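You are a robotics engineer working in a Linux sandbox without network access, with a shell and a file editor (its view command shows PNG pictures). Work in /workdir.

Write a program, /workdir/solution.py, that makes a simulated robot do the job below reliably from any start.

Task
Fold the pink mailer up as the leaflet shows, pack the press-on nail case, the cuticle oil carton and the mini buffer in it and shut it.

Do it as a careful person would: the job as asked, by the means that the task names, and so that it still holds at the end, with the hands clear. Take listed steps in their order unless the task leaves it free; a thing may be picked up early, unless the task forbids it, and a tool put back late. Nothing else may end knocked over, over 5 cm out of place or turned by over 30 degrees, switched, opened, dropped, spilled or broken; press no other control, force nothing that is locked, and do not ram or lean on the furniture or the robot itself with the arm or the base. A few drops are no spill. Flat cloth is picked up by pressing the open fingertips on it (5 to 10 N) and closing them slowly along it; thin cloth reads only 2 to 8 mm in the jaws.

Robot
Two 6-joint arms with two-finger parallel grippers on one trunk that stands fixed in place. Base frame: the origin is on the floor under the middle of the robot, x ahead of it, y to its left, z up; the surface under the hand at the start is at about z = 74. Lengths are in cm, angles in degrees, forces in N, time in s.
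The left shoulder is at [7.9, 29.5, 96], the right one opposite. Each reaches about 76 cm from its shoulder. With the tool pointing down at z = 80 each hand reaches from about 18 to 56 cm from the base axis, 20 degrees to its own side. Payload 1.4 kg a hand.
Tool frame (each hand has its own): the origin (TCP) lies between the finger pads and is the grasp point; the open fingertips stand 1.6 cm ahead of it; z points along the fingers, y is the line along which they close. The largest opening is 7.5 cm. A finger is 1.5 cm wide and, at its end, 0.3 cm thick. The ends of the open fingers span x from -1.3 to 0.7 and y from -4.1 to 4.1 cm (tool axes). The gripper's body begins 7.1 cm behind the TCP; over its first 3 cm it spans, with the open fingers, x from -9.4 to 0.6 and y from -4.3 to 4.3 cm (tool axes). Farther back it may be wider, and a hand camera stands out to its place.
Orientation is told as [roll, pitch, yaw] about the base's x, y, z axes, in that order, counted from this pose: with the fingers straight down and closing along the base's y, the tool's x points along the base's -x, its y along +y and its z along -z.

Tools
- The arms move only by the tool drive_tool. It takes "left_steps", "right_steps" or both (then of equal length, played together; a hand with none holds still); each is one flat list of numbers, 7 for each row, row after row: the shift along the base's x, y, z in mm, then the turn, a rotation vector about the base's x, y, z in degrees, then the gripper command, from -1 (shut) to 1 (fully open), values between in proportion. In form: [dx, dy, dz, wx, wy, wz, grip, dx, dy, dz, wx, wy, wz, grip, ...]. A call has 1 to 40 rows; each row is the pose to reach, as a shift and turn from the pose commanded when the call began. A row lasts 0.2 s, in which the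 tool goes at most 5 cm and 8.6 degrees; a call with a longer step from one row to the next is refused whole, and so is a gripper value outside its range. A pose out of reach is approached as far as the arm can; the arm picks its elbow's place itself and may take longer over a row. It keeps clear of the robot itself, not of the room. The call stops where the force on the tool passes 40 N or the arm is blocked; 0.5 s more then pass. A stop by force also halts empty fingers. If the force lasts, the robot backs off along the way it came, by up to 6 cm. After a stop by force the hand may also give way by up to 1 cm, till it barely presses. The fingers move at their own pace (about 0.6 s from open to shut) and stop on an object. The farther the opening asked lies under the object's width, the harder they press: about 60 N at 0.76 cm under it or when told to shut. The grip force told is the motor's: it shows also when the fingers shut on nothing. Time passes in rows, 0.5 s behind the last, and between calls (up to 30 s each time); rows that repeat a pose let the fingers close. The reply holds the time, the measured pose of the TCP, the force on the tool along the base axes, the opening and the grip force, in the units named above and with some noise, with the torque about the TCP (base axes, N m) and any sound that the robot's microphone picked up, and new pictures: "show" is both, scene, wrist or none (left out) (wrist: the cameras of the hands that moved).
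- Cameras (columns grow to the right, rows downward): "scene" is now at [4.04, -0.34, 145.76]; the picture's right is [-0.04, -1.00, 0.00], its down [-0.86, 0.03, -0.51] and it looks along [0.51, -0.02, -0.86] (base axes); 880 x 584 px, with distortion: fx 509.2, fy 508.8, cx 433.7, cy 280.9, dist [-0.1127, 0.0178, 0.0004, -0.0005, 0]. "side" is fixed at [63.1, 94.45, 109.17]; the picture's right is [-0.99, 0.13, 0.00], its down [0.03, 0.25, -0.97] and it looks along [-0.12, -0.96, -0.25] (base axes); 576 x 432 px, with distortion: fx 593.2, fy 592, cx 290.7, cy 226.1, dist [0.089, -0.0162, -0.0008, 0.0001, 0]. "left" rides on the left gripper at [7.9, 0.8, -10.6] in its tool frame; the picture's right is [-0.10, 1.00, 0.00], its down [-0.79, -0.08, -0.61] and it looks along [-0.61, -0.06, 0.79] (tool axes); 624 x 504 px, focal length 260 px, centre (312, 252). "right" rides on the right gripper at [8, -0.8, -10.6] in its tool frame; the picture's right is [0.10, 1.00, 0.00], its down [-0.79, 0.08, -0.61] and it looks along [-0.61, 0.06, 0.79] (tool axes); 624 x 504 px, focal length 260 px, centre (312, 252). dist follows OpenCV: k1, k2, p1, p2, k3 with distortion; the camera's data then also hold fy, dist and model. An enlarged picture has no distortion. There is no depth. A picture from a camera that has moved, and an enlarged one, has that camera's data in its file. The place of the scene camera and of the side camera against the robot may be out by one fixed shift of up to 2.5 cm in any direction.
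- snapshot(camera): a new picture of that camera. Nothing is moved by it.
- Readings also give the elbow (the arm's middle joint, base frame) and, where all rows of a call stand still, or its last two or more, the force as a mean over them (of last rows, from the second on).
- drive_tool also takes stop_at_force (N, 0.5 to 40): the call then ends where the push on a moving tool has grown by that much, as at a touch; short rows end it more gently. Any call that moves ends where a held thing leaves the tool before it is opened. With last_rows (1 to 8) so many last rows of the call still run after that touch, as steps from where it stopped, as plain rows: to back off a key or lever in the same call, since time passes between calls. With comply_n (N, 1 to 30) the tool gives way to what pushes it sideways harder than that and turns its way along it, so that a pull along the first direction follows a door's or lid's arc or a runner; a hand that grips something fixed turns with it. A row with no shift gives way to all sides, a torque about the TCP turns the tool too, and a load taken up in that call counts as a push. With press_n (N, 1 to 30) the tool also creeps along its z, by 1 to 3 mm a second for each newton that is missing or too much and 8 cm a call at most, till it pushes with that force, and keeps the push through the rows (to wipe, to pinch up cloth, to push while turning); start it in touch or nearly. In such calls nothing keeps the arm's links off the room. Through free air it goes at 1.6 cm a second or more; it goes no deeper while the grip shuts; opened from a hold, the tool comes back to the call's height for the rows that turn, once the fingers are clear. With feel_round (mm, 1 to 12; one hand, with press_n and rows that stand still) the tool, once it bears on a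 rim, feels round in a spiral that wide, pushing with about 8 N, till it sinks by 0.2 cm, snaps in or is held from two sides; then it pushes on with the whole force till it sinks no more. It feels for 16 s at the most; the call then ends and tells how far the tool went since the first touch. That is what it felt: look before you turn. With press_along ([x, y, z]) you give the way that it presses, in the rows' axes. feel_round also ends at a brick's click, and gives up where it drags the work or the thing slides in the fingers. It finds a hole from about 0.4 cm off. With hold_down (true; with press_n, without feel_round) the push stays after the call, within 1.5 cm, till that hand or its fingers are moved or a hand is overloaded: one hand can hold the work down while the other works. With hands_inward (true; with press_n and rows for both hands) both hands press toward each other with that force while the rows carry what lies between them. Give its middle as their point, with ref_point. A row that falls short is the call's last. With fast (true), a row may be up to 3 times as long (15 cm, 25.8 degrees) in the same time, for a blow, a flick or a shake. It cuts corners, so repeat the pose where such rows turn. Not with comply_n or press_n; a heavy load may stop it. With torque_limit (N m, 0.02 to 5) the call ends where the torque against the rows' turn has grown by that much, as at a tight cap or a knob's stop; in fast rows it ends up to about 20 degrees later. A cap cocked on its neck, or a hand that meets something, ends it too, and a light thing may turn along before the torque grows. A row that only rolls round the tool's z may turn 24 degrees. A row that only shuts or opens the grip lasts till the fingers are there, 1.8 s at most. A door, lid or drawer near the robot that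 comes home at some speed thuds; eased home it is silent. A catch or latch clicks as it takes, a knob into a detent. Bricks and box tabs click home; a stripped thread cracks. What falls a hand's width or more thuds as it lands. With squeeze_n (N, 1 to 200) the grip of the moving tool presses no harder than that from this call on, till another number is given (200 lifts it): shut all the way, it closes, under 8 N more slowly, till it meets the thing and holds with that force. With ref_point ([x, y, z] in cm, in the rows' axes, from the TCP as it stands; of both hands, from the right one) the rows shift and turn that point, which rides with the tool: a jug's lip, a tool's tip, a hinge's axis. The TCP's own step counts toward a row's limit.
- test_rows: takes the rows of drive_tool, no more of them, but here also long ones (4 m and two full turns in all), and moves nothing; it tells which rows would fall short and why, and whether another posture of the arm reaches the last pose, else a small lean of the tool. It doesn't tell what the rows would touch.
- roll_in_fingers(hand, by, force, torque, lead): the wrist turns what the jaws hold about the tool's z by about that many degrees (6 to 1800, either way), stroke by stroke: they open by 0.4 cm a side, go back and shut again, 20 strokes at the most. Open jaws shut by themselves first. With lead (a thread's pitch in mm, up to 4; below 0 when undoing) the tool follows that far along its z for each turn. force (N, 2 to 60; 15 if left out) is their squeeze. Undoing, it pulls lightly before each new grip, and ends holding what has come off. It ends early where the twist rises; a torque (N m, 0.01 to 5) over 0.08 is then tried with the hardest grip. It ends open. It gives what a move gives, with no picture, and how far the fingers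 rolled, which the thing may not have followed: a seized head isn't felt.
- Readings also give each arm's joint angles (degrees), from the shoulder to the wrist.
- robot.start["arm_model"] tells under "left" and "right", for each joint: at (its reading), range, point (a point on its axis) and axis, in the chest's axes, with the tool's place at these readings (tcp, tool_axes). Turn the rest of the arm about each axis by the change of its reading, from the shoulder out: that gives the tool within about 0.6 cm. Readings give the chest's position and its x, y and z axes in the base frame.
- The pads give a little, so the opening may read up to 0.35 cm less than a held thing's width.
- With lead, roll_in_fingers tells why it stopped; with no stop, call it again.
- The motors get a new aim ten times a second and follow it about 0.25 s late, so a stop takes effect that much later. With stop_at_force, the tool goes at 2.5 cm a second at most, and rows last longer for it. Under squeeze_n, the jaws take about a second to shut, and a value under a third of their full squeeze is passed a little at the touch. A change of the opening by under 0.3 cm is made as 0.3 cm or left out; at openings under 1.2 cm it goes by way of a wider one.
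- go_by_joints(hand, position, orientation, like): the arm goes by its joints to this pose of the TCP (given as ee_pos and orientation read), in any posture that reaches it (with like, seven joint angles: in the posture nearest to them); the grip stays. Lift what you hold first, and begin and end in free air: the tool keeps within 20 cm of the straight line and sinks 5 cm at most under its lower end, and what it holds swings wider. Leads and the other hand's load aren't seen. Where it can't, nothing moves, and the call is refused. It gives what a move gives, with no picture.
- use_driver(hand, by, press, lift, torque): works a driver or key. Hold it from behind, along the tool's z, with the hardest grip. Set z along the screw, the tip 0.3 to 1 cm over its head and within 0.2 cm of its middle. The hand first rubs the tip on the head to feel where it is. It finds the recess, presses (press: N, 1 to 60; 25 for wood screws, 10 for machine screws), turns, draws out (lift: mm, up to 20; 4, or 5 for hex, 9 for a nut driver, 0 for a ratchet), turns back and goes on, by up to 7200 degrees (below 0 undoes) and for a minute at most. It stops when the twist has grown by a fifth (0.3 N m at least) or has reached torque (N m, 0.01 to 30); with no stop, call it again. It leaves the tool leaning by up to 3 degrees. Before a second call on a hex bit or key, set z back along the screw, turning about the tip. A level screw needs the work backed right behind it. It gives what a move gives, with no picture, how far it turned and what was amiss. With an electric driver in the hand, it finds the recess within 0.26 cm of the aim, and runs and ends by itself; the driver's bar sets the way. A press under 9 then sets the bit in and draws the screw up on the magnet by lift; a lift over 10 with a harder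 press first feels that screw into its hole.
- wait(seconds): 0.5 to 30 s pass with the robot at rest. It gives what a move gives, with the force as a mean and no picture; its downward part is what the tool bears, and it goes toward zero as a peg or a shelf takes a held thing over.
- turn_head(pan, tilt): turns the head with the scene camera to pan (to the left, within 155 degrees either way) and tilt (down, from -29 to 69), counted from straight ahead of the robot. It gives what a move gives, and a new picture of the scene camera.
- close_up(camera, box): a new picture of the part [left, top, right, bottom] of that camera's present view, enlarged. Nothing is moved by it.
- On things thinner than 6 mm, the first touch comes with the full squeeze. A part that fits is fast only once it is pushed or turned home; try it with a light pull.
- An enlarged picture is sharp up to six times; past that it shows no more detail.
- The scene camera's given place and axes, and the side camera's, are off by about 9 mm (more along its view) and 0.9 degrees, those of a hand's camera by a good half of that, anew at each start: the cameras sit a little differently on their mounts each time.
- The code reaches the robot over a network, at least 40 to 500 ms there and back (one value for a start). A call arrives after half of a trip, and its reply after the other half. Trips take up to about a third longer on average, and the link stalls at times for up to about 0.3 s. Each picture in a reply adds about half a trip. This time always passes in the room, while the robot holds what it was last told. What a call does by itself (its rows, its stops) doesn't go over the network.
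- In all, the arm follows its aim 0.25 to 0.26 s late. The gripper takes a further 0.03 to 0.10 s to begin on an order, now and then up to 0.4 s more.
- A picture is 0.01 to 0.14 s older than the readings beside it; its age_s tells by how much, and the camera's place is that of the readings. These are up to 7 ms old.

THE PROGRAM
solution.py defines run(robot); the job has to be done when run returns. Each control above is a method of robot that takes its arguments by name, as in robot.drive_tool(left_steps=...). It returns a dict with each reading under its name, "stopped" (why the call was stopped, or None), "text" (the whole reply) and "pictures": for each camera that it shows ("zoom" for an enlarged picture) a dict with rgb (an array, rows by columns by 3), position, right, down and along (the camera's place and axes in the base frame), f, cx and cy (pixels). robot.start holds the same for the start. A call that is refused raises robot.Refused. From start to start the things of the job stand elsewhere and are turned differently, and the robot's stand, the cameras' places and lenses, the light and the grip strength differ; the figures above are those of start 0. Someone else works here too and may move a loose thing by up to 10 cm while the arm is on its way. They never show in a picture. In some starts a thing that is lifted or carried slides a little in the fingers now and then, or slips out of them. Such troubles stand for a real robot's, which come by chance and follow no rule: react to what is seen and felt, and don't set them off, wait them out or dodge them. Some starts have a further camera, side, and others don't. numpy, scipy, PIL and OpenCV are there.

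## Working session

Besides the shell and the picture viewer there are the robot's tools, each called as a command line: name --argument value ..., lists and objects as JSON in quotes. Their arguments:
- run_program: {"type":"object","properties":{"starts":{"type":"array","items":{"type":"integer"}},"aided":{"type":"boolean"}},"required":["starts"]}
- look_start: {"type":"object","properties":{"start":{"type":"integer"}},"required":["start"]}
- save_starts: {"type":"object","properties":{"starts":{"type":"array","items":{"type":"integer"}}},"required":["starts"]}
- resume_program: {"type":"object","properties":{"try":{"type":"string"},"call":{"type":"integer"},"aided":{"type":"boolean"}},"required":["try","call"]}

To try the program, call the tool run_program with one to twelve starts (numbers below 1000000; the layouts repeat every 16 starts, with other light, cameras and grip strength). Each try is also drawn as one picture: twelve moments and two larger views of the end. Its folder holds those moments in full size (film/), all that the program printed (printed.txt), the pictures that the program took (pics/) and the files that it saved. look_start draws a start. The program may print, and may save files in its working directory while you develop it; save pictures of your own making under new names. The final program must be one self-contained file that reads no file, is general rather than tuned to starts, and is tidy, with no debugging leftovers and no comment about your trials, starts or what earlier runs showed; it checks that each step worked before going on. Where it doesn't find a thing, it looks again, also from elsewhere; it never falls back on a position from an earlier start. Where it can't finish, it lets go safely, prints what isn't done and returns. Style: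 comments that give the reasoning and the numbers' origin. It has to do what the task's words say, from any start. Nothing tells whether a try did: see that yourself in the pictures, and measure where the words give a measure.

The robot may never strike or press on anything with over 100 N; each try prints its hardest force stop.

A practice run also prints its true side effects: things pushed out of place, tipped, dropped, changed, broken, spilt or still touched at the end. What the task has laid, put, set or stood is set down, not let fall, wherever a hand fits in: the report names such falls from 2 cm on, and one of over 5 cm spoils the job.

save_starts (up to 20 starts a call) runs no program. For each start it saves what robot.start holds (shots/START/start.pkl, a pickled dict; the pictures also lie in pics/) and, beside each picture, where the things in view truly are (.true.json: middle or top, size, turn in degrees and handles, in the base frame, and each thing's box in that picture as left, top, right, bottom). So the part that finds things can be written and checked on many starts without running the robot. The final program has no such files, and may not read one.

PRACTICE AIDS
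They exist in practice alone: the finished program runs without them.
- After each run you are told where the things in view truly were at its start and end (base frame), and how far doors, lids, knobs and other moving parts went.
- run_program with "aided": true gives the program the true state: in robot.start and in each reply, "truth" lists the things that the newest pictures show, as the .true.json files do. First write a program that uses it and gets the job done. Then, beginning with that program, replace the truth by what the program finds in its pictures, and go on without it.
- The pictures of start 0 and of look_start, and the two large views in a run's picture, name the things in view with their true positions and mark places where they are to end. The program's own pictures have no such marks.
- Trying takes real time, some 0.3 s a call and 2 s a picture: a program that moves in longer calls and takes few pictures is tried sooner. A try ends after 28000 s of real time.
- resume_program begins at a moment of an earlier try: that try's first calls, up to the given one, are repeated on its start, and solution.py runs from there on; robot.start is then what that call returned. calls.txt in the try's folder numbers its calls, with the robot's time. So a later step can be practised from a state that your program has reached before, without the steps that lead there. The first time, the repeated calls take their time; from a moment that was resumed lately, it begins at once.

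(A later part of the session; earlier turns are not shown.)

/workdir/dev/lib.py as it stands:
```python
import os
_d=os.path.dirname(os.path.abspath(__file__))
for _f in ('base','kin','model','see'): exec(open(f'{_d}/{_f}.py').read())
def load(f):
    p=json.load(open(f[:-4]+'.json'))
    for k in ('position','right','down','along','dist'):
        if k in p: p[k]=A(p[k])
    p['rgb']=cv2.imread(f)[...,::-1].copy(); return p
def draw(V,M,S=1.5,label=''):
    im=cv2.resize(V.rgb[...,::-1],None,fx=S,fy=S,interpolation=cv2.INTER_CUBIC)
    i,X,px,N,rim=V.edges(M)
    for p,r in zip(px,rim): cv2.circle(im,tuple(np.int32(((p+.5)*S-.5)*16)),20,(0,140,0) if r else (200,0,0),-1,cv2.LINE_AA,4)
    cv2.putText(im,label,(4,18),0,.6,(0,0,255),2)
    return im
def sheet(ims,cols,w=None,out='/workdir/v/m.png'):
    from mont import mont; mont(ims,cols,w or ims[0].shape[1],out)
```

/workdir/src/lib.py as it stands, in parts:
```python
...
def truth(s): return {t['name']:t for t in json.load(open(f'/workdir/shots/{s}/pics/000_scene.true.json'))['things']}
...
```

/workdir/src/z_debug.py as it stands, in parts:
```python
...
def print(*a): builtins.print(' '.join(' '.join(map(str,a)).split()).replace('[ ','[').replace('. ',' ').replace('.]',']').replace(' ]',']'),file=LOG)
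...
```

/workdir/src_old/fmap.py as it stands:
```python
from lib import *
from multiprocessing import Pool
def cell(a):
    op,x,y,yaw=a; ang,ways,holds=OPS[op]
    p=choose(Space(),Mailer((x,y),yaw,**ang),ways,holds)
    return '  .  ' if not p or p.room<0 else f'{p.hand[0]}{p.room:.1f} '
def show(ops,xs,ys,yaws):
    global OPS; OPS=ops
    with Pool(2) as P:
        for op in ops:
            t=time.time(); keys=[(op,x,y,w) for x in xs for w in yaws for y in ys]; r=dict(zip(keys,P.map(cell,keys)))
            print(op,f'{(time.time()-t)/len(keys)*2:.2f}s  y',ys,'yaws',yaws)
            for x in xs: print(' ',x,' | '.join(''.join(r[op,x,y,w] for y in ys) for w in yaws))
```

```bash
cd /workdir/src; ./lg 109_start2 140 600; cat lib.py fmap.py sub.py
```

```text
146 stock back~66/64 lid~-63/-61 wingL~85/102 {back=64 lid=-61 bearR=-1 wingR=93}
== 146 raise the front wall 709s
146 PLAN sweep_over 1.9 l| r
148 look r 0.4 back~64/64 lid~-62/-61 wingL~85/102 
151 look l 1.0 wingL~85/102 
166-183 follow front 150/154 [-1.8 -20.4 17.7] {front=154 back=59 fearR=-54 fearL=-54 yaw=-128}
188 measure l 0.0 front~84/78 fearR~0/-28 fearL~0/-26 wingL~85/102 d[0.2 -0.2]5 {front=78 fearR=-28 fearL=-26}
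Trying to raise the front wall: the left hand does not see the mailer where it was.
204 stock front~66/78 fearR~0/-28 fearL~0/-26 wingL~85/102 
== 204 raise the front wall 915s
204 PLAN sweep_over 1.7 l| r
206 look r 0.2 front~66/78 fearR~0/-28 fearL~0/-26 wingL~85/102 
211 look l 0.6 front~68/78 fearR~0/-28 fearL~0/-26 wingL~85/102 
215-231 follow front 150/153 [-3.8 -16.2 21.1] {front=153 fearR=-54 fearL=-47}
236 measure l 0.3 front~72/83 fearR~0/-28 fearL~0/-27 wingL~85/102 {front=83 fearR=-28 fearL=-27}
== 236 turn the ears in 1032s
241 look l 1.1 front~83/83 fearR~0/-28 fearL~0/-27 wingL~85/102 
244 grip front 0.0
250 stock front~90/75 fearR~0/-26 fearL~0/-20 wingL~86/102 {front=75 back=56 fearL=-20 x=36.8 y=-10.2}
252 look r 0.0 front~90/75 fearR~0/-26 fearL~0/-20 wingL~86/102 
Trying to turn the ears in: the right hand does not see the mailer where it was.
261 stock front~89/75 fearR~0/-26 fearL~0/-20 wingL~87/102 
== 261 turn the ears in 1171s
263 look r 0.0 front~89/75 fearR~0/-26 fearL~0/-20 wingL~87/102 
Trying to turn the ears in: the right hand does not see the mailer where it was.
272 stock front~87/75 fearR~0/-26 fearL~0/-20 wingL~89/102 
== 272 turn the ears in 1229s
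274 look r 1.0 front~77/75 fearR~0/-26 fearL~0/-20 wingL~89/102 
278 grip front 0.2
284 stock fearR~0/-26 fearL~0/-21 wingL~89/102 {front=85 back=53 lid=-64 y=-14.3 yaw=-92}
284 PLAN swing_in 1.0 r| l
286 look l 0.4 front~86/85 fearR~0/-26 fearL~0/-21 wingL~89/102 
290 grip front 0.2
292 look r 0.8 front~93/91 fearR~0/-26 fearL~0/-21 wingL~89/102 {front=91}
293-301 follow fearR 150/154 [1.4 6.2 -2.1] {fearR=154}
305 measure r 0.3 fearR~82/82 fearL~0/-21 wingL~89/102 {fearR=82}
== 305 turn the ears in 1438s
305 PLAN swing_in 1.7 l| r
311 look r 0.8 front~90/91 fearL~0/-21 wingL~89/102 
315 grip front 0.2
318 look l 0.4 front~95/92 fearL~0/-21 wingL~89/102 
319-327 follow fearL 150/144 [-5 -5.9 2.3] {fearL=144}
331 measure l 0.8 fearL~98/97 wingL~89/102 {fearL=97}
== 331 turn the ears in 1565s
331 PLAN swing_in 2.5 r| l
337 look l 0.5 front~92/91 fearL~98/76 wingL~89/102 {fearL=76}
341 grip front 0.2
343 look r 0.9 back~55/53 bearR~0/-1 fearL~98/76 wingL~89/102 {x=36.0}
344-353 follow bearR 150/13 [10.5 -3.8 6] {back=78 lid=-59 bearR=13 wingR=95 y=-13.1 yaw=-89}
357 measure r 0.4 back~55/64 bearR~25/13 fearL~98/76 wingL~89/102 {back=64 wingR=93 y=-14.1 yaw=-93 TILT 1}
== 357 turn the ears in 1702s
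357 PLAN swing_in 2.5 r| l
359 look r 0.2 back~58/64 bearR~21/13 fearL~98/76 wingL~89/102 {TILT 1}
360-367 follow bearR 150/145 [1.7 -6.5 1.9] {back=54 lid=-63 bearR=145 TILT 1}
371 measure r 0.4 bearR~74/76 fearL~98/76 wingL~89/102 {bearR=76 TILT 1}
== 371 turn the ears in 1762s
371 PLAN swing_in 2.3 l| r
377 look r 0.9 front~88/91 fearL~98/76 wingL~89/102 
381 grip front 0.2
383 look l 0.9 back~56/54 fearL~98/76 bearL~0/-1 wingL~89/102 {TILT 1}
384-393 follow bearL 150/26 [-13.3 -6.2 5.7] {back=73 bearL=26 y=-15.3 yaw=-96 TILT 1}
397 measure l 0.0 back~56/73 fearL~98/76 bearL~84/25 wingL~89/102 {y=-14.5 yaw=-92 TILT 1}
Trying to turn the ears in: the left hand does not see the mailer where it was.
413 stock fearL~95/76 bearL~21/25 wingL~89/102 {back=63}
== 413 turn the ears in 2013s
413 PLAN swing_in 1.9 l| r
415 look r 0.8 front~90/91 fearL~95/76 wingL~89/102 
419 grip front 0.2
421 look l 0.3 back~65/63 fearL~95/76 bearL~22/25 wingL~89/102 {x=35.2 TILT 1}
422-429 follow bearL 150/148 [-6.7 -9.1 1.9] {back=51 bearL=148 TILT 1}
433 measure l 0.7 back~65/51 fearL~95/76 bearL~77/79 wingL~89/102 {bearL=79 TILT 1}
== 433 roll the side walls in 2127s
439 look l 0.9 front~94/91 back~65/52 fearL~95/76 wingL~89/102 
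443 grip front 0.2
449 stock fearL~94/76 wingL~89/102 {back=53 x=36.8}
449 PLAN roll_over 1.2 l| r
451 look r 0.4 bearR~79/76 fearL~94/76 wingL~89/102 
454 grip bearR 0.2
457 look l 3.0 fearL~94/76 wingL~89/102 d[-0.7 0.4]6 {back=86 fearR=78 bearR=84 x=37.7 yaw=-97}
462-473 follow outerL 84/90 topL 38/48 innerL 38/13 [0 3.2 4.9] {bearR=90 fearL=90 bearL=90 outerL=90 topL=48 innerL=13 y=-15.2 yaw=-93}
473-478 follow outerL 90/90 topL 75/88 innerL 75/52 [0.3 -0.2 4.1] {front=84 topL=88 innerL=52}
492 stock fearR~78/71 bearR~92/76 wingL~88/102 outerL~90/90 topL~88/74 innerL~90/105 {back=83 fearR=71 bearR=76 topL=74 innerL=105 yaw=-96}
== 492 roll the side walls in 2398s
492 PLAN press_top 2.5 l [-9.5 0] z[0 0.3 -1] x[0 -1 -0.3]
494 look l 0.6 fearR~78/71 bearR~92/76 wingL~88/102 topL~88/74 innerL~90/105 
>> 500 heard: click, click
504 stock fearR~80/71 bearR~93/76 wingL~88/102 outerL~96/90 topL~90/83 innerL~90/96 {front=88 back=87 topL=83 innerL=96}
== 504 roll the side walls in 2442s
504 PLAN roll_over 1.8 r| l
506 look l 0.0 fearR~80/71 bearR~93/76 wingL~88/102 outerL~96/90 topL~90/83 innerL~90/96 
Trying to roll the side walls in: the left hand does not see the mailer where it was.
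515 stock fearR~81/71 bearR~94/76 outerR~0/0 innerR~0/0 bearL~83/90 wingL~88/102 topL~90/83 innerL~88/96 
== 515 roll the side walls in 2479s
515 PLAN roll_over 1.8 r| l
517 look l 0.0 fearR~81/71 bearR~94/76 bearL~83/90 wingL~88/102 outerL~96/90 topL~90/83 innerL~88/96 
Trying to roll the side walls in: the left hand does not see the mailer where it was.
526 stock fearR~82/71 bearR~94/76 outerR~0/0 innerR~0/0 bearL~83/90 wingL~88/102 topL~90/83 innerL~87/96 
== 526 roll the side walls in 2517s
526 PLAN roll_over 1.7 r| l
528 look l 0.8 fearR~82/71 bearR~94/76 bearL~83/90 wingL~88/102 outerL~93/90 topL~90/83 innerL~87/96 
532 grip outerL 0.88
534 look r 1.6 fearR~82/71 bearR~94/76 bearL~83/90 wingL~88/102 topL~90/82 innerL~87/98 {TILT 1}
540-550 follow outerR 84/0 topR 38/25 innerR 38/0 [-0.2 0.6 2.5] {topR=25}
550-554 follow outerR 90/0 topR 75/25 innerR 75/0 [0.4 0.1 3.6]
567 stock bearR~94/76 outerR~93/0 topR~0/25 innerR~7/0 bearL~83/90 wingL~88/102 topL~90/81 innerL~88/98 {fearR=82}
== 567 roll the side walls in 2694s
import glob as _g, json, os, sys, time, pickle
for _f in sorted(_g.glob('/workdir/src/[a-p]_*.py')): exec(compile(open(_f).read(), _f, 'exec'))
np.set_printoptions(precision=2, suppress=True, linewidth=200)
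def load(f):
    p=json.load(open(f[:-4]+'.json'))
    for k in ('position','right','down','along','dist'):
        if k in p: p[k]=vec(p[k])
    p['rgb']=cv2.imread(f)[...,::-1].copy(); return p
def sheet(ims,cols,w=None,out='/workdir/v/m.png'):
    sys.path.append('/workdir/dev'); from mont import mont; mont(ims,cols,w or ims[0].shape[1],out)
def why(S,M,way,top=3,hands=HANDS):
    steps=list(way.steps(M,way.turn,way.spot))
    for h in hands:
        rows=[]
        for i in range(len(way.turn)):
            c={}
            for k,st in enumerate(steps):
                X,r,m=body(h,st.p[i],st.R[i],st.jaws); q=ik(h,st.p[i],st.R[i])[0]; lim=np.minimum(q-RANGES[:,0],RANGES[:,1]-q)
                d={('J%d'%(lim.argmin()+1) if lim.min()<=m+1e-6 else 'reach'):((m-3)/5,'')}
                off=np.maximum(CHEST[0]-X,X-CHEST[1])
                G={'chest':norm(np.maximum(off,0))+np.minimum(off.max(-1),0),'table':X[:,2]-TABLE+way.allowance('table')}
                G.update({'thing%d'%n:t.gap(X) for n,t in enumerate([S.table,*S.things.values()])})
                G.update({n:(st.mailer.gap(n,X)+way.allowance(n)-r)*WORTH+r for n in PANELS if st.mailer.outline(n)[:,2].max()>TABLE+.5})
                for n,g in G.items(): b=(g-r).argmin(); d[n]=((g-r)[b],str(BALLS[b,:3].round()).replace('. ',' ') if b<len(BALLS) else 'arm')
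                for n,(v,b) in d.items():
                    if n not in c or v<c[n][0]: c[n]=(v,k,b)
            w=sorted(c.items(),key=lambda e:e[1][0])[:3]; rows.append((w[0][1][0],i,w))
        for v,i,w in sorted(rows,key=lambda e:-e[0])[:top]:
            R=M.R.T@steps[1].R[i]; print('  ',h[0],i,'z',R[:,2].round(1),'x',R[:,0].round(1),way.spot[i],*[f'{n} {a:.1f}@{k}{b}' for n,(a,k,b) in w])
def top(p,z=74):
    X,Y=np.meshgrid(np.arange(105,10,-1/2),np.arange(62,-72,-1/2),indexing='ij')
    m=project(p,np.stack([X,Y,0*X+z],-1).reshape(-1,3)).reshape(*X.shape,2)
    return lambda im:cv2.remap(im,np.float32(m),None,1)
def shot(s,cam='scene',run=102): return load(sorted(_g.glob(f'/workdir/runs/{run}_start{s}/pics/*{cam}.png'))[-1])
def truth(s): return {t['name']:t for t in json.load(open(f'/workdir/shots/{s}/pics/000_scene.true.json'))['things']}
SET=(0,1,2,3,4,5,6,7,8,11,12,14)
def headview(p):
    v=View(p); cv2.fillPoly(v.blind,[np.int32(project(p,vec([(18,y,85.4) for y in range(-45,46,5)]+[(0,45,85.4),(0,-45,85.4)])))],1); return v
def survey(s):
    v=headview(shot(s)); w=v.wood=wood_colour(v); M,q=find(v,w,Mailer((45,-5),0),40); M,f=fit(v,M,turn=.6,shift=1.5,place=9,yaw=9)
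    tray,qt=find(v,w,Thing(TRAY,vec(55,5,TABLE),0),40,90); return v,M,tray,Table(v,w,M,tray),(q,f,qt)

def state(run,n):
    import zlib,base64
    src=open('/workdir/src/z_debug.py').read(); exec(src[src.index('def holds_table'):src.index('class Quit')],globals())
    st=pickle.loads(zlib.decompress(base64.b64decode(pickle.load(open(f'/workdir/runs/{run}/state.pkl','rb'))[n])))
    j=Job.__new__(Job); j.__dict__.update(dec(st['job'])); return j
def view(run,n):
    src=open('/workdir/src/z_debug.py').read(); exec(src[src.index('SHORT='):src.index('LOG=')]+src[src.index('def holds_table'):src.index('class Quit')],globals())
    f=n if isinstance(n,str) else _g.glob(f'/workdir/runs/{run}/view{n:04d}*.pkl')[0]
    d=pickle.load(open(f,'rb')); v=View({**d['cam'],'rgb':cv2.imdecode(d['jpg'],1)[...,::-1].copy()},d['pivot']); v.turn,v.shift,v.wood=d['turn'],d['shift'],d['wood']
    v.blind=np.float32(np.unpackbits(d['blind'])[:v.pink.size].reshape(v.pink.shape)); v.M=dec(d['M']); v.truth=T=d['T']
    if T: m=T['pink mailer']; v.T=Mailer(m['centre'],m['yaw'],**{SHORT[''.join(w[0] for w in n.split()[2:])]:t['now'] for n,t in T.items() if 'now' in t and n.startswith('pink mailer')})
    return v
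def draw(v,M):
    im=v.rgb[...,::-1].copy(); im[v.blind>0]=im[v.blind>0]*.7; i,X,px,N,rim,*_=v.edges(M)
    for p,r in zip(px,rim): cv2.circle(im,tuple(np.int32(p*16)),20,(0,140,0) if r else (200,0,0),-1,cv2.LINE_AA,4)
    return im
def tabim(v,tab):
    im=np.uint8(np.dstack([tab.map.of(v,v.rgb[...,k]) for k in (2,1,0)])); im[tab.free<0,2]=255; im[tab.inside<0]//=2; return im[::-1,::-1][20:215].copy()
from lib import *
from multiprocessing import Pool
class NoTable:
    def gap(s,X): return 0*X[...,0]+9
def free():
    S=Space(); S.table=NoTable(); return S
def _row(a):
    x,yaw=a; o=''
    for y in YS:
        M=Mailer((x,y),yaw,**ANG); ps=[choose(free(),M.but(**an),w,h) for an,w,h in WORKS]
        r=min(p.room if p else -1 for p in ps); o+='  . ' if r<0 else f'{ps[0].hand[0]}{min(99,int(r*10)):02d} '
    return o
def fmap(ang,works,xs=(34,39,44),ys=(-24,-16,-8,0),yaws=(-165,-145,-125,-105,-85)):
    global ANG,WORKS,YS; ANG,WORKS,YS=ang,works,ys
    with Pool(2) as P: rows=P.map(_row,[(x,w) for w in yaws for x in xs])
    print('x',xs,'y',ys)
    for k,w in enumerate(yaws): print(f'{w:5d}','| '.join(rows[k*len(xs):(k+1)*len(xs)]))
def sub(f,a,b):
    s=open(f).read(); assert s.count(a)==1,(f,a,s.count(a)); open(f,'w').write(s.replace(a,b))
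def cut(f,a,z,b):
    s=open(f).read(); i=s.index(a); k=s.index(z,i+1) if z else len(s); open(f,'w').write(s[:i]+b+s[k:])
```

```bash
cd /workdir; cat src/e_see.py src/f_find.py
```

```text
# ---------------------------------------------------------------- seeing the mailer

def edge_samples(pitch=0.7):
    """Points along the blank's cut edges and creases: panel's number, place, direction, and the way that a cut faces."""
    rows = []
    for k, (name, (parent, crease, out, outline)) in enumerate(PANELS.items()):
        for a, b in zip(vec(outline), np.roll(outline, -1, 0)):
            def along(point, way):
                return abs((a - point) @ way) + abs((b - point) @ way) < 0.02
            if not any(child[0] == name and along(*child[1:3]) for child in PANELS.values()):
                n, facing = max(1, round(norm(b - a) / pitch)), unit(b - a)[::-1] * (-1, 1)
                facing *= 0 if parent and along(crease, out) else np.sign((a - np.mean(outline, 0)) @ facing)
                rows += [(k, *(a + (b - a) * (i + .5) / n), *unit(b - a), *facing) for i in range(n)]
    return vec(rows)


def carried_by(name):
    return {name}.union(*[carried_by(child) for child, panel in PANELS.items() if panel[0] == name])


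SAMPLES = edge_samples()
MOVES_WITH = {name: np.isin(SAMPLES[:, 0], [list(PANELS).index(n) for n in carried_by(name)]) for name in PANELS}


def card_depth(mailer, eye, X):
    """Where the rays from the eye through X first meet card, as a share of the way to X (inf: nowhere)."""
    first = np.full(len(X), np.inf)
    for name, (N, offset) in SIDES.items():
        R, t = mailer.frame(name)
        start, rays = (eye - t) @ R, (X - eye) @ R
        k = (np.sign(start[2]) * CARD / 2 - start[2]) / (rays[:, 2] + 1e-9)
        hit = (k > 0) & ((start[:2] + k[:, None] * rays[:, :2]) @ N > offset).all(1)
        first = np.where(hit, np.minimum(first, k), first)
    return first


def colours(rgb, blur=0.9):
    """Pinkness, yellowness and lightness. As logarithms they change by a mere constant with light and colour cast."""
    r, g, b = np.moveaxis(np.log(cv2.GaussianBlur(rgb.astype(np.float32), (0, 0), blur) + 12), -1, 0)
    return r + b - 2 * g, r - b, (r + g + b) / 3


# The model's edges as a camera sees them: number of the sample, place, pixel, normal in the picture (off the card),
# whether it is on the outline, how wide its cut face looks in cm, and its share where several lie on one spot.
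Edges = namedtuple('Edges', 'i X px N rim cut share')


class View:
    """A picture made ready for fitting. turn (about the pivot) and shift put its camera's place right."""

    def __init__(self, picture, pivot=None, balls=()):
        self.given, self.rgb = picture, picture['rgb']
        self.pivot = picture['position'] if pivot is None else pivot
        self.turn, self.shift = np.eye(3), np.zeros(3)
        self.pink, self.yellow, self.light = colours(self.rgb)
        self.red, self.blind = (self.pink + self.yellow) / 2, np.zeros_like(self.pink)
        ring = np.outer(cos(np.arange(0, 360, 30)), picture['right']) + np.outer(sin(np.arange(0, 360, 30)), picture['down'])
        for X, r in balls:
            ray = X - picture['position']
            if ray @ picture['along'] > max(0.45 * norm(ray), r):
                cv2.fillConvexPoly(self.blind, np.int32(project(picture, X + 1.15 * r * ring)), 1)

    @property
    def camera(self):
        return {**self.given, 'position': self.pivot + self.turn @ (self.given['position'] - self.pivot) + self.shift,
                **{k: self.turn @ self.given[k] for k in ('right', 'down', 'along')}}

    def scale(self, X):
        """Pixels to the centimetre."""
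        cam = self.camera
        return cam['f'] / np.median((X - cam['position']) @ cam['along'])

    def edges(self, mailer):
        cam = self.camera
        eye, (X, T, out) = cam['position'], np.zeros((3, len(SAMPLES), 3))
        for k, name in enumerate(PANELS):
            (R, t), i = mailer.frame(name), SAMPLES[:, 0] == k
            X[i] = t + SAMPLES[i, 1:3] @ R[:, :2].T + R[:, 2] * np.sign((eye - t) @ R[:, 2]) * CARD / 2
            T[i], out[i] = SAMPLES[i, 3:5] @ R[:, :2].T, SAMPLES[i, 5:7] @ R[:, :2].T
        px = project(cam, X)
        i = np.flatnonzero((unit(X - eye) @ cam['along'] > 0.45) & (px > 4).all(1) & (px + 5 < self.pink.shape[::-1]).all(1))
        X, T, px, cut = X[i], T[i], px[i], CARD * dot(out[i], unit(eye - X[i])).clip(0)
        side = unit(np.cross(X - eye, T))
        here, one, other = card_depth(mailer, eye, np.r_[X, X + side * .45, X - side * .45]).reshape(3, -1)
        seen = (here > 1 - 0.35 / norm(X - eye)) & (np.isfinite(np.minimum(one, other)) | (cut > 0.2))
        side *= np.where(np.isinf(one) == np.isinf(other), np.sign(dot(side, out[i]) + 1e-9), np.where(np.isinf(one), 1, -1))[:, None]
        N = unit((project(cam, X + T * .1) - px)[:, ::-1] * (-1, 1))
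        N *= np.sign(dot(project(cam, X + side * .1) - px, N))[:, None]
        rays = unit(X - eye)[seen]
        crowd = np.maximum(1 - np.sqrt(np.abs(2 - 2 * rays @ rays.T)) * norm(X - eye)[seen] / 0.5, 0).sum(0)
        return Edges(*(a[seen] for a in (i, X, px, N, np.isinf(one) != np.isinf(other), cut)), 1 / crowd)

    def evidence(self, edges, reach):
        """How much like each edge the picture looks (0 to 1; nan: hidden) up to reach cm beside it, and the pixels to a step."""
        scale, (px, N, cut) = self.scale(edges.X), (a[:, None] for a in (edges.px, edges.N, edges.cut))
        step = max(0.6, 0.06 * scale)
        n, k = int(reach * scale / step) + 1, round(max(0.27 * scale, 3) / step)
        offsets = np.arange(-n - k, n + k + 1)[:, None] * step

        def profile(image, by=0.0, slides=(-.7, 0, .7), border=cv2.BORDER_REPLICATE):
            lines = [px + N * (offsets + by) + N[..., ::-1] * (-s * k * step, s * k * step) for s in slides]
            return np.mean([cv2.remap(image, np.float32(m), None, cv2.INTER_LINEAR, borderMode=border, borderValue=1) for m in lines], 0)

        def change(values, by):
            return values[:, k - by:len(offsets) - k - by] - values[:, k + by:len(offsets) - k + by]

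        def likeness(strength):
            return strength.clip(0) ** 2 / (1 + strength ** 2)
        pink, light, red = profile(self.pink), profile(self.light), profile(self.red, cut[..., None] * scale / 2)
        # The outline is where the pink ends; an edge in front of other card is a step or a dark line in the lightness.
        furrow = (light[:, :-2 * k] + light[:, 2 * k:]) / 2 - light[:, k:-k]
        line = np.maximum(np.abs(change(light, 1)) / .16, furrow / .08) * (np.abs(change(pink, k)) < .25)
        border = np.where(edges.rim[:, None], likeness(change(pink, k // 2) / .09), 0.6 * likeness(line))
        # A cut face is white and black, and so less red than card or wood on either side.
        band, trust = likeness((np.minimum(red[:, :-2 * k], red[:, 2 * k:]) - red[:, k:-k]) / np.where(edges.rim[:, None], .03, .05)), np.clip(cut * scale - 1, 0, 1)
        both = border + trust * np.where(edges.rim[:, None], .3, .8) * (band - border)
        return np.where(profile(self.blind, 0, (0,), cv2.BORDER_CONSTANT)[:, k:-k] < .01, both, np.nan), step


def best_offsets(J, likeness, share, prior, wide, rng):
    """The changes z (in units of their spread) that bring the edges, which move by J z, onto what looks like them."""
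    n, rows, z = likeness.shape[1] // 2, np.arange(len(J)), np.zeros(J.shape[1])
    cover = np.eye(len(z))
    for blur in (6, 5, 4, 3, 2.5, 2) if wide else ():
        soft = cv2.GaussianBlur(cv2.dilate(np.float32(likeness), np.ones((1, int(blur) * 2 - 1))), (31, 1), blur / 1.5)
        soft, Z = np.pad(soft, ((0, 0), (1, 1)), constant_values=.1), rng.multivariate_normal(z, cover, 1500)
        score = soft[rows, np.clip(np.rint(Z @ J.T) + n + 1, 0, 2 * n + 2).astype(int)] @ share - 1.5 * dot(Z + prior, Z + prior)
        best = Z[np.argsort(-score)[:60]]
        z, cover = best.mean(0), np.cov(best.T) * 1.3 + 1e-4 * np.eye(len(z))
    offsets = np.arange(-n, n + 1)
    for width in np.geomspace(min(6, n / 2.5), 1.5, 8):
        near = np.exp(-.5 * ((offsets - (J @ z)[:, None]) / width) ** 2)
        pull = near * likeness ** 2
        aim = pull @ offsets / (pull.sum(1) + 1e-9)
        weight = share * pull.sum(1) / (pull.sum(1) + 0.05 * near.sum(1) + 1e-9) / (4 * max(width, 2) ** 2)
        H = J.T @ (J * weight[:, None]) + np.eye(len(z))
        z = np.linalg.solve(H, J.T @ (weight * aim) - prior)
    return z


def fit(view, mailer, turn=0, shift=0, place=0, yaw=0, reach=2.5, **creases):
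    """Fit the camera, the base and the creases to a picture; the arguments tell how unsure each is.

    Gives the mailer, and the share of its outline that was found.
    """
    spread = vec([turn] * 3 + [shift] * 3 + [place] * 2 + [yaw] + list(creases.values())) + 1e-3
    total, rng = 0 * spread, np.random.default_rng(0)
    for search in (reach, 1.0, 0.4):
        i, X, px, N, rim, _, share = edges = view.edges(mailer)
        if len(i) < 12:
            return mailer, 0.0
        cam, (likeness, step) = view.camera, view.evidence(edges, search)
        G = np.stack([dot(project(cam, X + e * .05) - px, N) / .05 for e in np.eye(3)], 1) / step

        def about(point):
            return np.radians(np.cross(X - point, G))
        J = [-about(view.pivot + view.shift), -G, G[:, :2], about(mailer.centre)[:, 2:]]
        for name in creases:
            point, out, up = mailer.crease(name)
            J.append((about(point) @ np.cross(out, up) * MOVES_WITH[name][i])[:, None])
        J = np.hstack(J) * spread
        z = best_offsets(J, np.nan_to_num(likeness, nan=.1), share, total / spread, search > 1.5, rng)
        d = z * spread
        total += d
        view.turn, view.shift = spin(d[:3]) @ view.turn, view.shift + d[3:6]
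        mailer = mailer.moved(mailer.centre[:2] + d[6:8], mailer.yaw + d[8])
        mailer = mailer.but(**{name: mailer.angle[name] + a for name, a in zip(creases, d[9:])})
    n = likeness.shape[1] // 2
    found = likeness[np.arange(len(i)), np.clip(np.rint(J @ z) + n, 0, 2 * n).astype(int)][rim]
    return mailer, share[rim] @ (found > .4) / max(share[rim] @ np.isfinite(found), 10)


def agreement(view, mailer, within=0.15):
    """Each edge sample that the picture bears out, within so many cm, counts for the model; each other one against it."""
    edges = view.edges(mailer)
    if not len(edges.i):
        return 0.0
    return np.nansum(edges.share * (view.evidence(edges, within)[0].max(1) - np.where(edges.rim | (edges.cut > 0.15), .4, .2)))


def scan(views, mailer, **creases):
    """Try one or two creases at all angles that they may have, for a bend that failed leaves them far from the expected ones."""
    def angles(name):
        low, high = {'lid': (-90, 92), 'win': (-15, 125), 'tuc': (-15, 125), 'fea': (-45, 115), 'bea': (-45, 115)}.get(name[:3], (0, 96))
        return np.unique(np.clip(mailer.angle[name] + np.arange(-4 * creases[name], 4 * creases[name] + 1, 4 * len(creases)), low, high))

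    def merit(state):
        return (sum(agreement(view, state, 0.15 * len(creases) ** 2) for view in views)
                - sum(abs(state.angle[name] - mailer.angle[name]) / spread for name, spread in creases.items()))
    # The two creases of a side wall's narrow top bend alike.
    return max((mailer.but(**{twin: a for name, a in zip(creases, choice) for twin in (name, name.replace('inner', 'top'))})
                for choice in product(*map(angles, creases))), key=merit)


def doubts(mailer, spread, **creases):
    """How unsure the creases are: some by name, and all others that are bent, for these shift when the mailer is handled."""
    return {**{name: spread for name, angle in mailer.angle.items() if angle and not name.startswith('top')}, **creases}


def refine(views, mailer, **creases):
    """Scan the creases: first those in doubt that hang on each other together, then each by itself."""
    for pair in (('back', 'lid'), ('lid', 'tuck'), ('outerL', 'innerL'), ('outerR', 'innerR')):
        if all(name in creases for name in pair):
            mailer = scan(views, mailer, **{name: creases[name] for name in pair})
            mailer = fit(views[-1], mailer, reach=1, **dict.fromkeys(pair, 5))[0]
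    for name, spread in doubts(mailer, 6, **creases).items():
        if name in creases or name not in ('back', 'lid'):
            mailer = scan(views, mailer, **{name: spread})
    return mailer


def mount_error(picture, p, R, opening):
    """The shift of a hand's camera (tool axes) that puts the open fingertips where it shows them; None if unclear."""
    tips, found = p + vec([(0.6, s * (opening / 2 + .15), TIP) for s in (-1, 1)]) @ R.T, []
    red = cv2.GaussianBlur(picture['rgb'][..., 0].astype(np.float32), (0, 0), 0.7)
    for x, y in np.int32(project(picture, tips)):
        window = red[y - 30:y + 45, x - 30:x + 30]
        ground, finger = np.median(window[:8]), np.percentile(window, 5)
        dark = cv2.morphologyEx(np.uint8(window < .55 * finger + .45 * ground), cv2.MORPH_OPEN, np.ones((3, 3)))
        n, labels = cv2.connectedComponents(dark)
        rows, columns = np.nonzero(labels == 1 + np.argmax(np.bincount(labels[-1], minlength=n + 1)[1:]))
        if ground < 1.7 * finger + 10 or len(rows) < 100 or rows.min() < 3 or (rows <= rows.min() + 3).sum() > 45:
            return None
        found.append((x - 30 + columns[rows <= rows.min() + 2].mean(), y - 30.5 + rows.min()))
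    best = least_squares(lambda d: (project({**picture, 'position': picture['position'] + R @ d}, tips) - found).ravel(), np.zeros(3))
    return best.x if np.abs(best.fun).max() < 2.5 and norm(best.x) < 2 else None


# ---------------------------------------------------------------- finding things on the table

class Map:
    """A level square seen from above; rows run along x and columns along y."""

    def __init__(self, middle, half, cell):
        self.middle, self.cell, self.n = middle, cell, int(half / cell)

    def of(self, view, image):
        """What an image holds at each cell; 0 where that is out of sight."""
        k, cam = np.arange(-self.n, self.n + 1) * self.cell, view.camera
        P = self.middle + np.stack(np.broadcast_arrays(k[:, None], k, 0), -1).reshape(-1, 3)
        px = np.where((unit(P - cam['position']) @ cam['along'])[:, None] > 0.5, project(cam, P), -9)
        return cv2.remap(np.float32(image * (1 - view.blind)), np.float32(px).reshape(len(k), len(k), 2), None, cv2.INTER_LINEAR)

    def cells(self, P):
        return ((P - self.middle) / self.cell + self.n)[..., :2]

    def read(self, image, P):
        return image[tuple(np.moveaxis(np.clip(np.rint(self.cells(P)), 0, 2 * self.n).astype(int), -1, 0))]

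    def shadow(self, view, shapes):
        """The cells that convex shapes hide from a camera."""
        eye, mask = view.camera['position'], np.zeros((2 * self.n + 1,) * 2, np.uint8)
        for P in shapes:
            cells = self.cells(eye + (P - eye) * (self.middle[2] - eye[2]) / (P[:, 2:] - eye[2]))
            cv2.fillConvexPoly(mask, cv2.convexHull(np.int32(16 * cells[:, ::-1])), 1, shift=4)
        return mask


def disc(radius):
    return cv2.getStructuringElement(cv2.MORPH_ELLIPSE, (2 * radius + 1,) * 2)


def match(view, votes, thing, radius, yaws, cell):
    """Slide and turn a thing until its shapes cover votes of 1 with votes of -1 around. Gives it and a score up to 1."""
    middle = np.r_[thing.centre[:2], np.median(np.concatenate(thing.shapes())[:, 2])]
    size = 1.3 * norm(np.concatenate(thing.shapes()) - middle).max() + 6 * cell
    small, large, best = Map(middle, size, cell), Map(middle, size + radius, cell), (-np.inf, thing)
    ground = large.of(view, np.clip(votes, -1, 1))
    for yaw in yaws:
        inside = small.shadow(view, thing.moved(thing.centre, yaw).shapes())
        ring = cv2.dilate(inside, disc(3)) - inside
        kernel = cv2.GaussianBlur(np.float32(inside / inside.sum() - ring / ring.sum()) / 2, (0, 0), 0.7)
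        _, score, _, at = cv2.minMaxLoc(cv2.matchTemplate(ground, kernel, cv2.TM_CCORR))
        if score > best[0]:
            best = score, thing.moved(middle[:2] + (vec(at[::-1]) - large.n + small.n) * cell, yaw)
    return best[::-1]


def wood_colour(view):
    """Pinkness and yellowness of the table, the most yellow large thing before the robot. Other colours count from these."""
    pink, yellow, seen = (Map(vec(52, 0, TABLE), 33, 1).of(view, image) for image in (view.pink, view.yellow, 1))
    order = np.argsort((2 * pink - yellow)[seen > .99])
    return [np.median(image[seen > .99][order[len(order) // 20:len(order) // 3]]) for image in (pink, yellow)]


TRAY, CASE, CARTON, BUFFER = 'order tray', 'press-on nail case', 'cuticle oil carton', 'mini buffer'
SIZES = {TRAY: vec(16, 21, 1.2), CASE: vec(8.5, 5.2, 1.6), CARTON: vec(11, 1.8, 1.7), BUFFER: vec(7.5, 2.4, 1.6)}
TRAY_FLOOR = 0.4
# The case is as white as the tray, so it is found by the red and yellow nails on its label: middle and half width of each.
NAILS = [(a, b, width) for a, width in ((-3.25, .54), (0, .47), (3.25, .35)) for b in (1.42, -0.64)]


def votes_for(name, pink, yellow):
    """Above 0 where the colour, counted from the table's, is a thing's. Each limit lies half way to the nearest other colour."""
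    if name == TRAY:
        return np.minimum(np.maximum(2 * pink - yellow - .2, -pink - .1), 2 * (.17 - pink)) / .1
    if name == CASE:
        return np.maximum(np.minimum(pink - .45, yellow - .1), np.minimum(-pink - .2, yellow - .3)) / .1
    if name == CARTON:
        return np.minimum(-pink - .11, .45 - yellow) / .06
    if name == BUFFER:
        return np.minimum(pink - .2, -yellow - .29) / .07
    return np.minimum(pink - .14, .6 - pink) / .04


class Thing:
    """The tray or one of the goods; centre is the middle of its underside."""

    def __init__(self, name, centre, yaw):
        self.name, self.size, self.centre, self.yaw, self.R = name, SIZES[name], centre, yaw, rot(UP, yaw)

    def moved(self, centre, yaw):
        return Thing(self.name, np.r_[centre, self.centre[len(centre):]], yaw)

    def at(self, shares):
        return self.centre + (vec(shares) * self.size) @ self.R.T

    def corners(self):
        return self.at(list(product((-.5, .5), (-.5, .5), (0, 1))))

    def shapes(self):
        if self.name != CASE:
            return [self.corners()]
        k = np.arange(0, 360, 30)
        return [self.at(np.stack([a + width * cos(k), b + 0.88 * sin(k), self.size[2] + 0 * k], 1) / self.size) for a, b, width in NAILS]

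    def underside(self):
        return self.at(list(product(np.linspace(-.5, .5, 7), np.linspace(-.5, .5, 7 if self.name == TRAY else 2), (0,))))

    def gap(self, X):
        return box_gap((X - self.centre) @ self.R, self.size * (-.5, -.5, -9), self.size * (.5, .5, 1))


def find(view, wood, thing, radius, turn=180):
    """Search for the mailer or a thing near where it is believed to be: first roughly, then closely."""
    votes = votes_for(thing.name, view.pink - wood[0], view.yellow - wood[1])
    cell = 0.25 if thing.name in (CASE, CARTON, BUFFER) else 0.8
    thing, _ = match(view, votes, thing, radius, thing.yaw + np.arange(-turn, turn, 6), cell)
    return match(view, votes, thing, 1 + radius / 5, thing.yaw + np.arange(-6, 7), 0.4 * cell)


class Table:
    """The table's edge and its free part. One picture tells no height, so all behind that part counts as 30 cm tall."""

    def __init__(self, view, wood, mailer, tray):
        self.map = Map(vec(55, -5, TABLE), 65, 0.5)
        pink, yellow, light = (self.map.of(view, cv2.GaussianBlur(image, (0, 0), 1.2)) for image in (view.pink, view.yellow, view.light))
        seen, grey = self.map.of(view, 1) > .99, 2 * (pink - wood[0]) - (yellow - wood[1])
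        # Glare and shade change the wood's colour gradually; the floor and all that stands on the table begin with a step.
        step = sum(k * cv2.morphologyEx(image, cv2.MORPH_GRADIENT, disc(1)) for k, image in ((1.5, yellow), (1, light)))
        even = seen & (step < 0.075 + 1.5 * np.median(step[seen & (grey < .06)]))
        n, patches = cv2.connectedComponents(cv2.erode(np.uint8(even), disc(2)))
        wooden = cv2.dilate(np.uint8(np.isin(patches, [k for k in range(1, n) if np.percentile(grey[patches == k], 25) < 0.15])), disc(3))
        work = cv2.dilate(self.map.shadow(view, mailer.shapes() + tray.shapes()), disc(1))
        # An edge of the table is a line that has nearly all the wood on one side and runs along it for 18 cm.
        border, cells = self.outline(wooden | work)[:, 0, ::-1], np.moveaxis(np.indices(seen.shape), 0, -1)
        in_sight = cv2.erode(np.uint8(seen & (work == 0)), disc(4))[tuple(border.T)]
        self.inside = np.full(seen.shape, 30.0)
        for normal in arm_plane(np.arange(0, 360, 0.5))[0][:, :2]:
            offset = np.percentile(border @ normal, 98)
            if in_sight[abs(offset - border @ normal) < 1.5].sum() * self.map.cell > 18:
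                self.inside = np.minimum(self.inside, (offset + 1 - cells @ normal) * self.map.cell)
        glare = seen & (grey < np.where(light > np.percentile(light[wooden > 0], 15), 0.32, 0.1)) & (self.inside > 0)
        free = cv2.fillPoly(0 * work, [self.outline(wooden | work | glare)], 1)
        behind = cv2.morphologyEx((np.maximum.accumulate(free) - free) * seen, cv2.MORPH_OPEN, disc(8))
        self.free = self.map.cell * np.subtract(*(cv2.distanceTransform(m, cv2.DIST_L2, 5).clip(0, 999) for m in (1 - behind, behind)))

    @staticmethod
    def outline(mask):
        mask = cv2.morphologyEx(cv2.morphologyEx(mask, cv2.MORPH_CLOSE, disc(3)), cv2.MORPH_OPEN, disc(3))
        return max(cv2.findContours(mask, cv2.RETR_EXTERNAL, cv2.CHAIN_APPROX_NONE)[0], key=cv2.contourArea)

    def gap(self, X):
        """Beyond the edge a finger would find nothing to stand on, so that is out of bounds too."""
        height = X[..., 2] - TABLE
        return np.minimum(np.maximum(self.map.read(self.free, X), height - 30), np.maximum(self.map.read(self.inside, X), 3 * height - 2))
```

```bash
cd /workdir; ls runs | tr '\n' ' ' | cut -c1-1500
```

```text
002_start4 003_start4 004_start4 005_start12 006_start12 007_start9 008_start12 009_start12 010_start12 011_start9 012_start9 013_start9 014_start9 015_start9 016_start9 017_start12 018_start12 019_start0 019_start1 019_start2 019_start3 019_start4 019_start5 019_start6 019_start7 020_start10 020_start11 020_start12 020_start13 020_start14 020_start15 020_start8 020_start9 021_start12 022_start12 023_start12 024_start12 025_start12 026_start12 027_start12 028_start12 029_start12 030_start13 031_start13 032_start13 033_start13 034_start12 035_start12 036_start12 037_start12 038_start12 039_start12 040_start12 041_start12 042_start3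 042_start9 043_start3 044_start3 045_start3 046_start3 047_start3 048_start3 049_start3 050_start3 051_start3 052_start3 053_start3 054_start3 055_start3 056_start3 057_start3 058_start3 059_start3 060_start3 061_start3 062_start3 063_start3 064_start3 065_start3 066_start3 067_start3 068_start3 069_start3 070_start3 071_start3 072_start3 073_start3 074_start3 075_start3 076_start3 077_start3 078_start3 079_start3 080_start3 081_start3 082_start3 083_start3 084_start3 085_start3 086_start3 087_start3 088_start3 089_start3 090_start3 091_start3 092_start3 093_start3 094_start3 095_start3 096_start3 097_start3 098_start3 099_start3 100_start3 102_start0 102_start1 102_start11 102_start12 102_start14 102_start2 102_start3 102_start4 102_start5 102_start6 102_start7 102_start8 103_start2 103_start3 103_start5 104_start2 105_start2 106_start2 107_start2 
```

```bash
cd /workdir; cd src; python3 -c "
from lib import *
T=truth(2)
for n,t in T.items():
    if 'now' in t: print(n[11:], {k:v for k,v in t.items() if k in ('range','min','max','limits','from','to')})
print([k for k in T['pink mailer lid']])
" | head -20; grep -h -oE "(fear|bear)[LR]=1[5-9][0-9]" ../runs/*/printed.txt ../runs/*/log.txt | cut -d= -f2 | sort | uniq -c
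```

```text
 left front ear {}
 left outer wall {}
 front wall {}
 left wall top {}
 left inner wall {}
 left back ear {}
 back wall {}
 right front ear {}
 right outer wall {}
 left lid wing {}
      1 152
      1 154
      1 170Traceback (most recent call last):
  File "<string>", line 6, in <module>
    print([k for k in T['pink mailer lid']])
                      ~^^^^^^^^^^^^^^^^^^^
KeyError: 'pink mailer lid'
```

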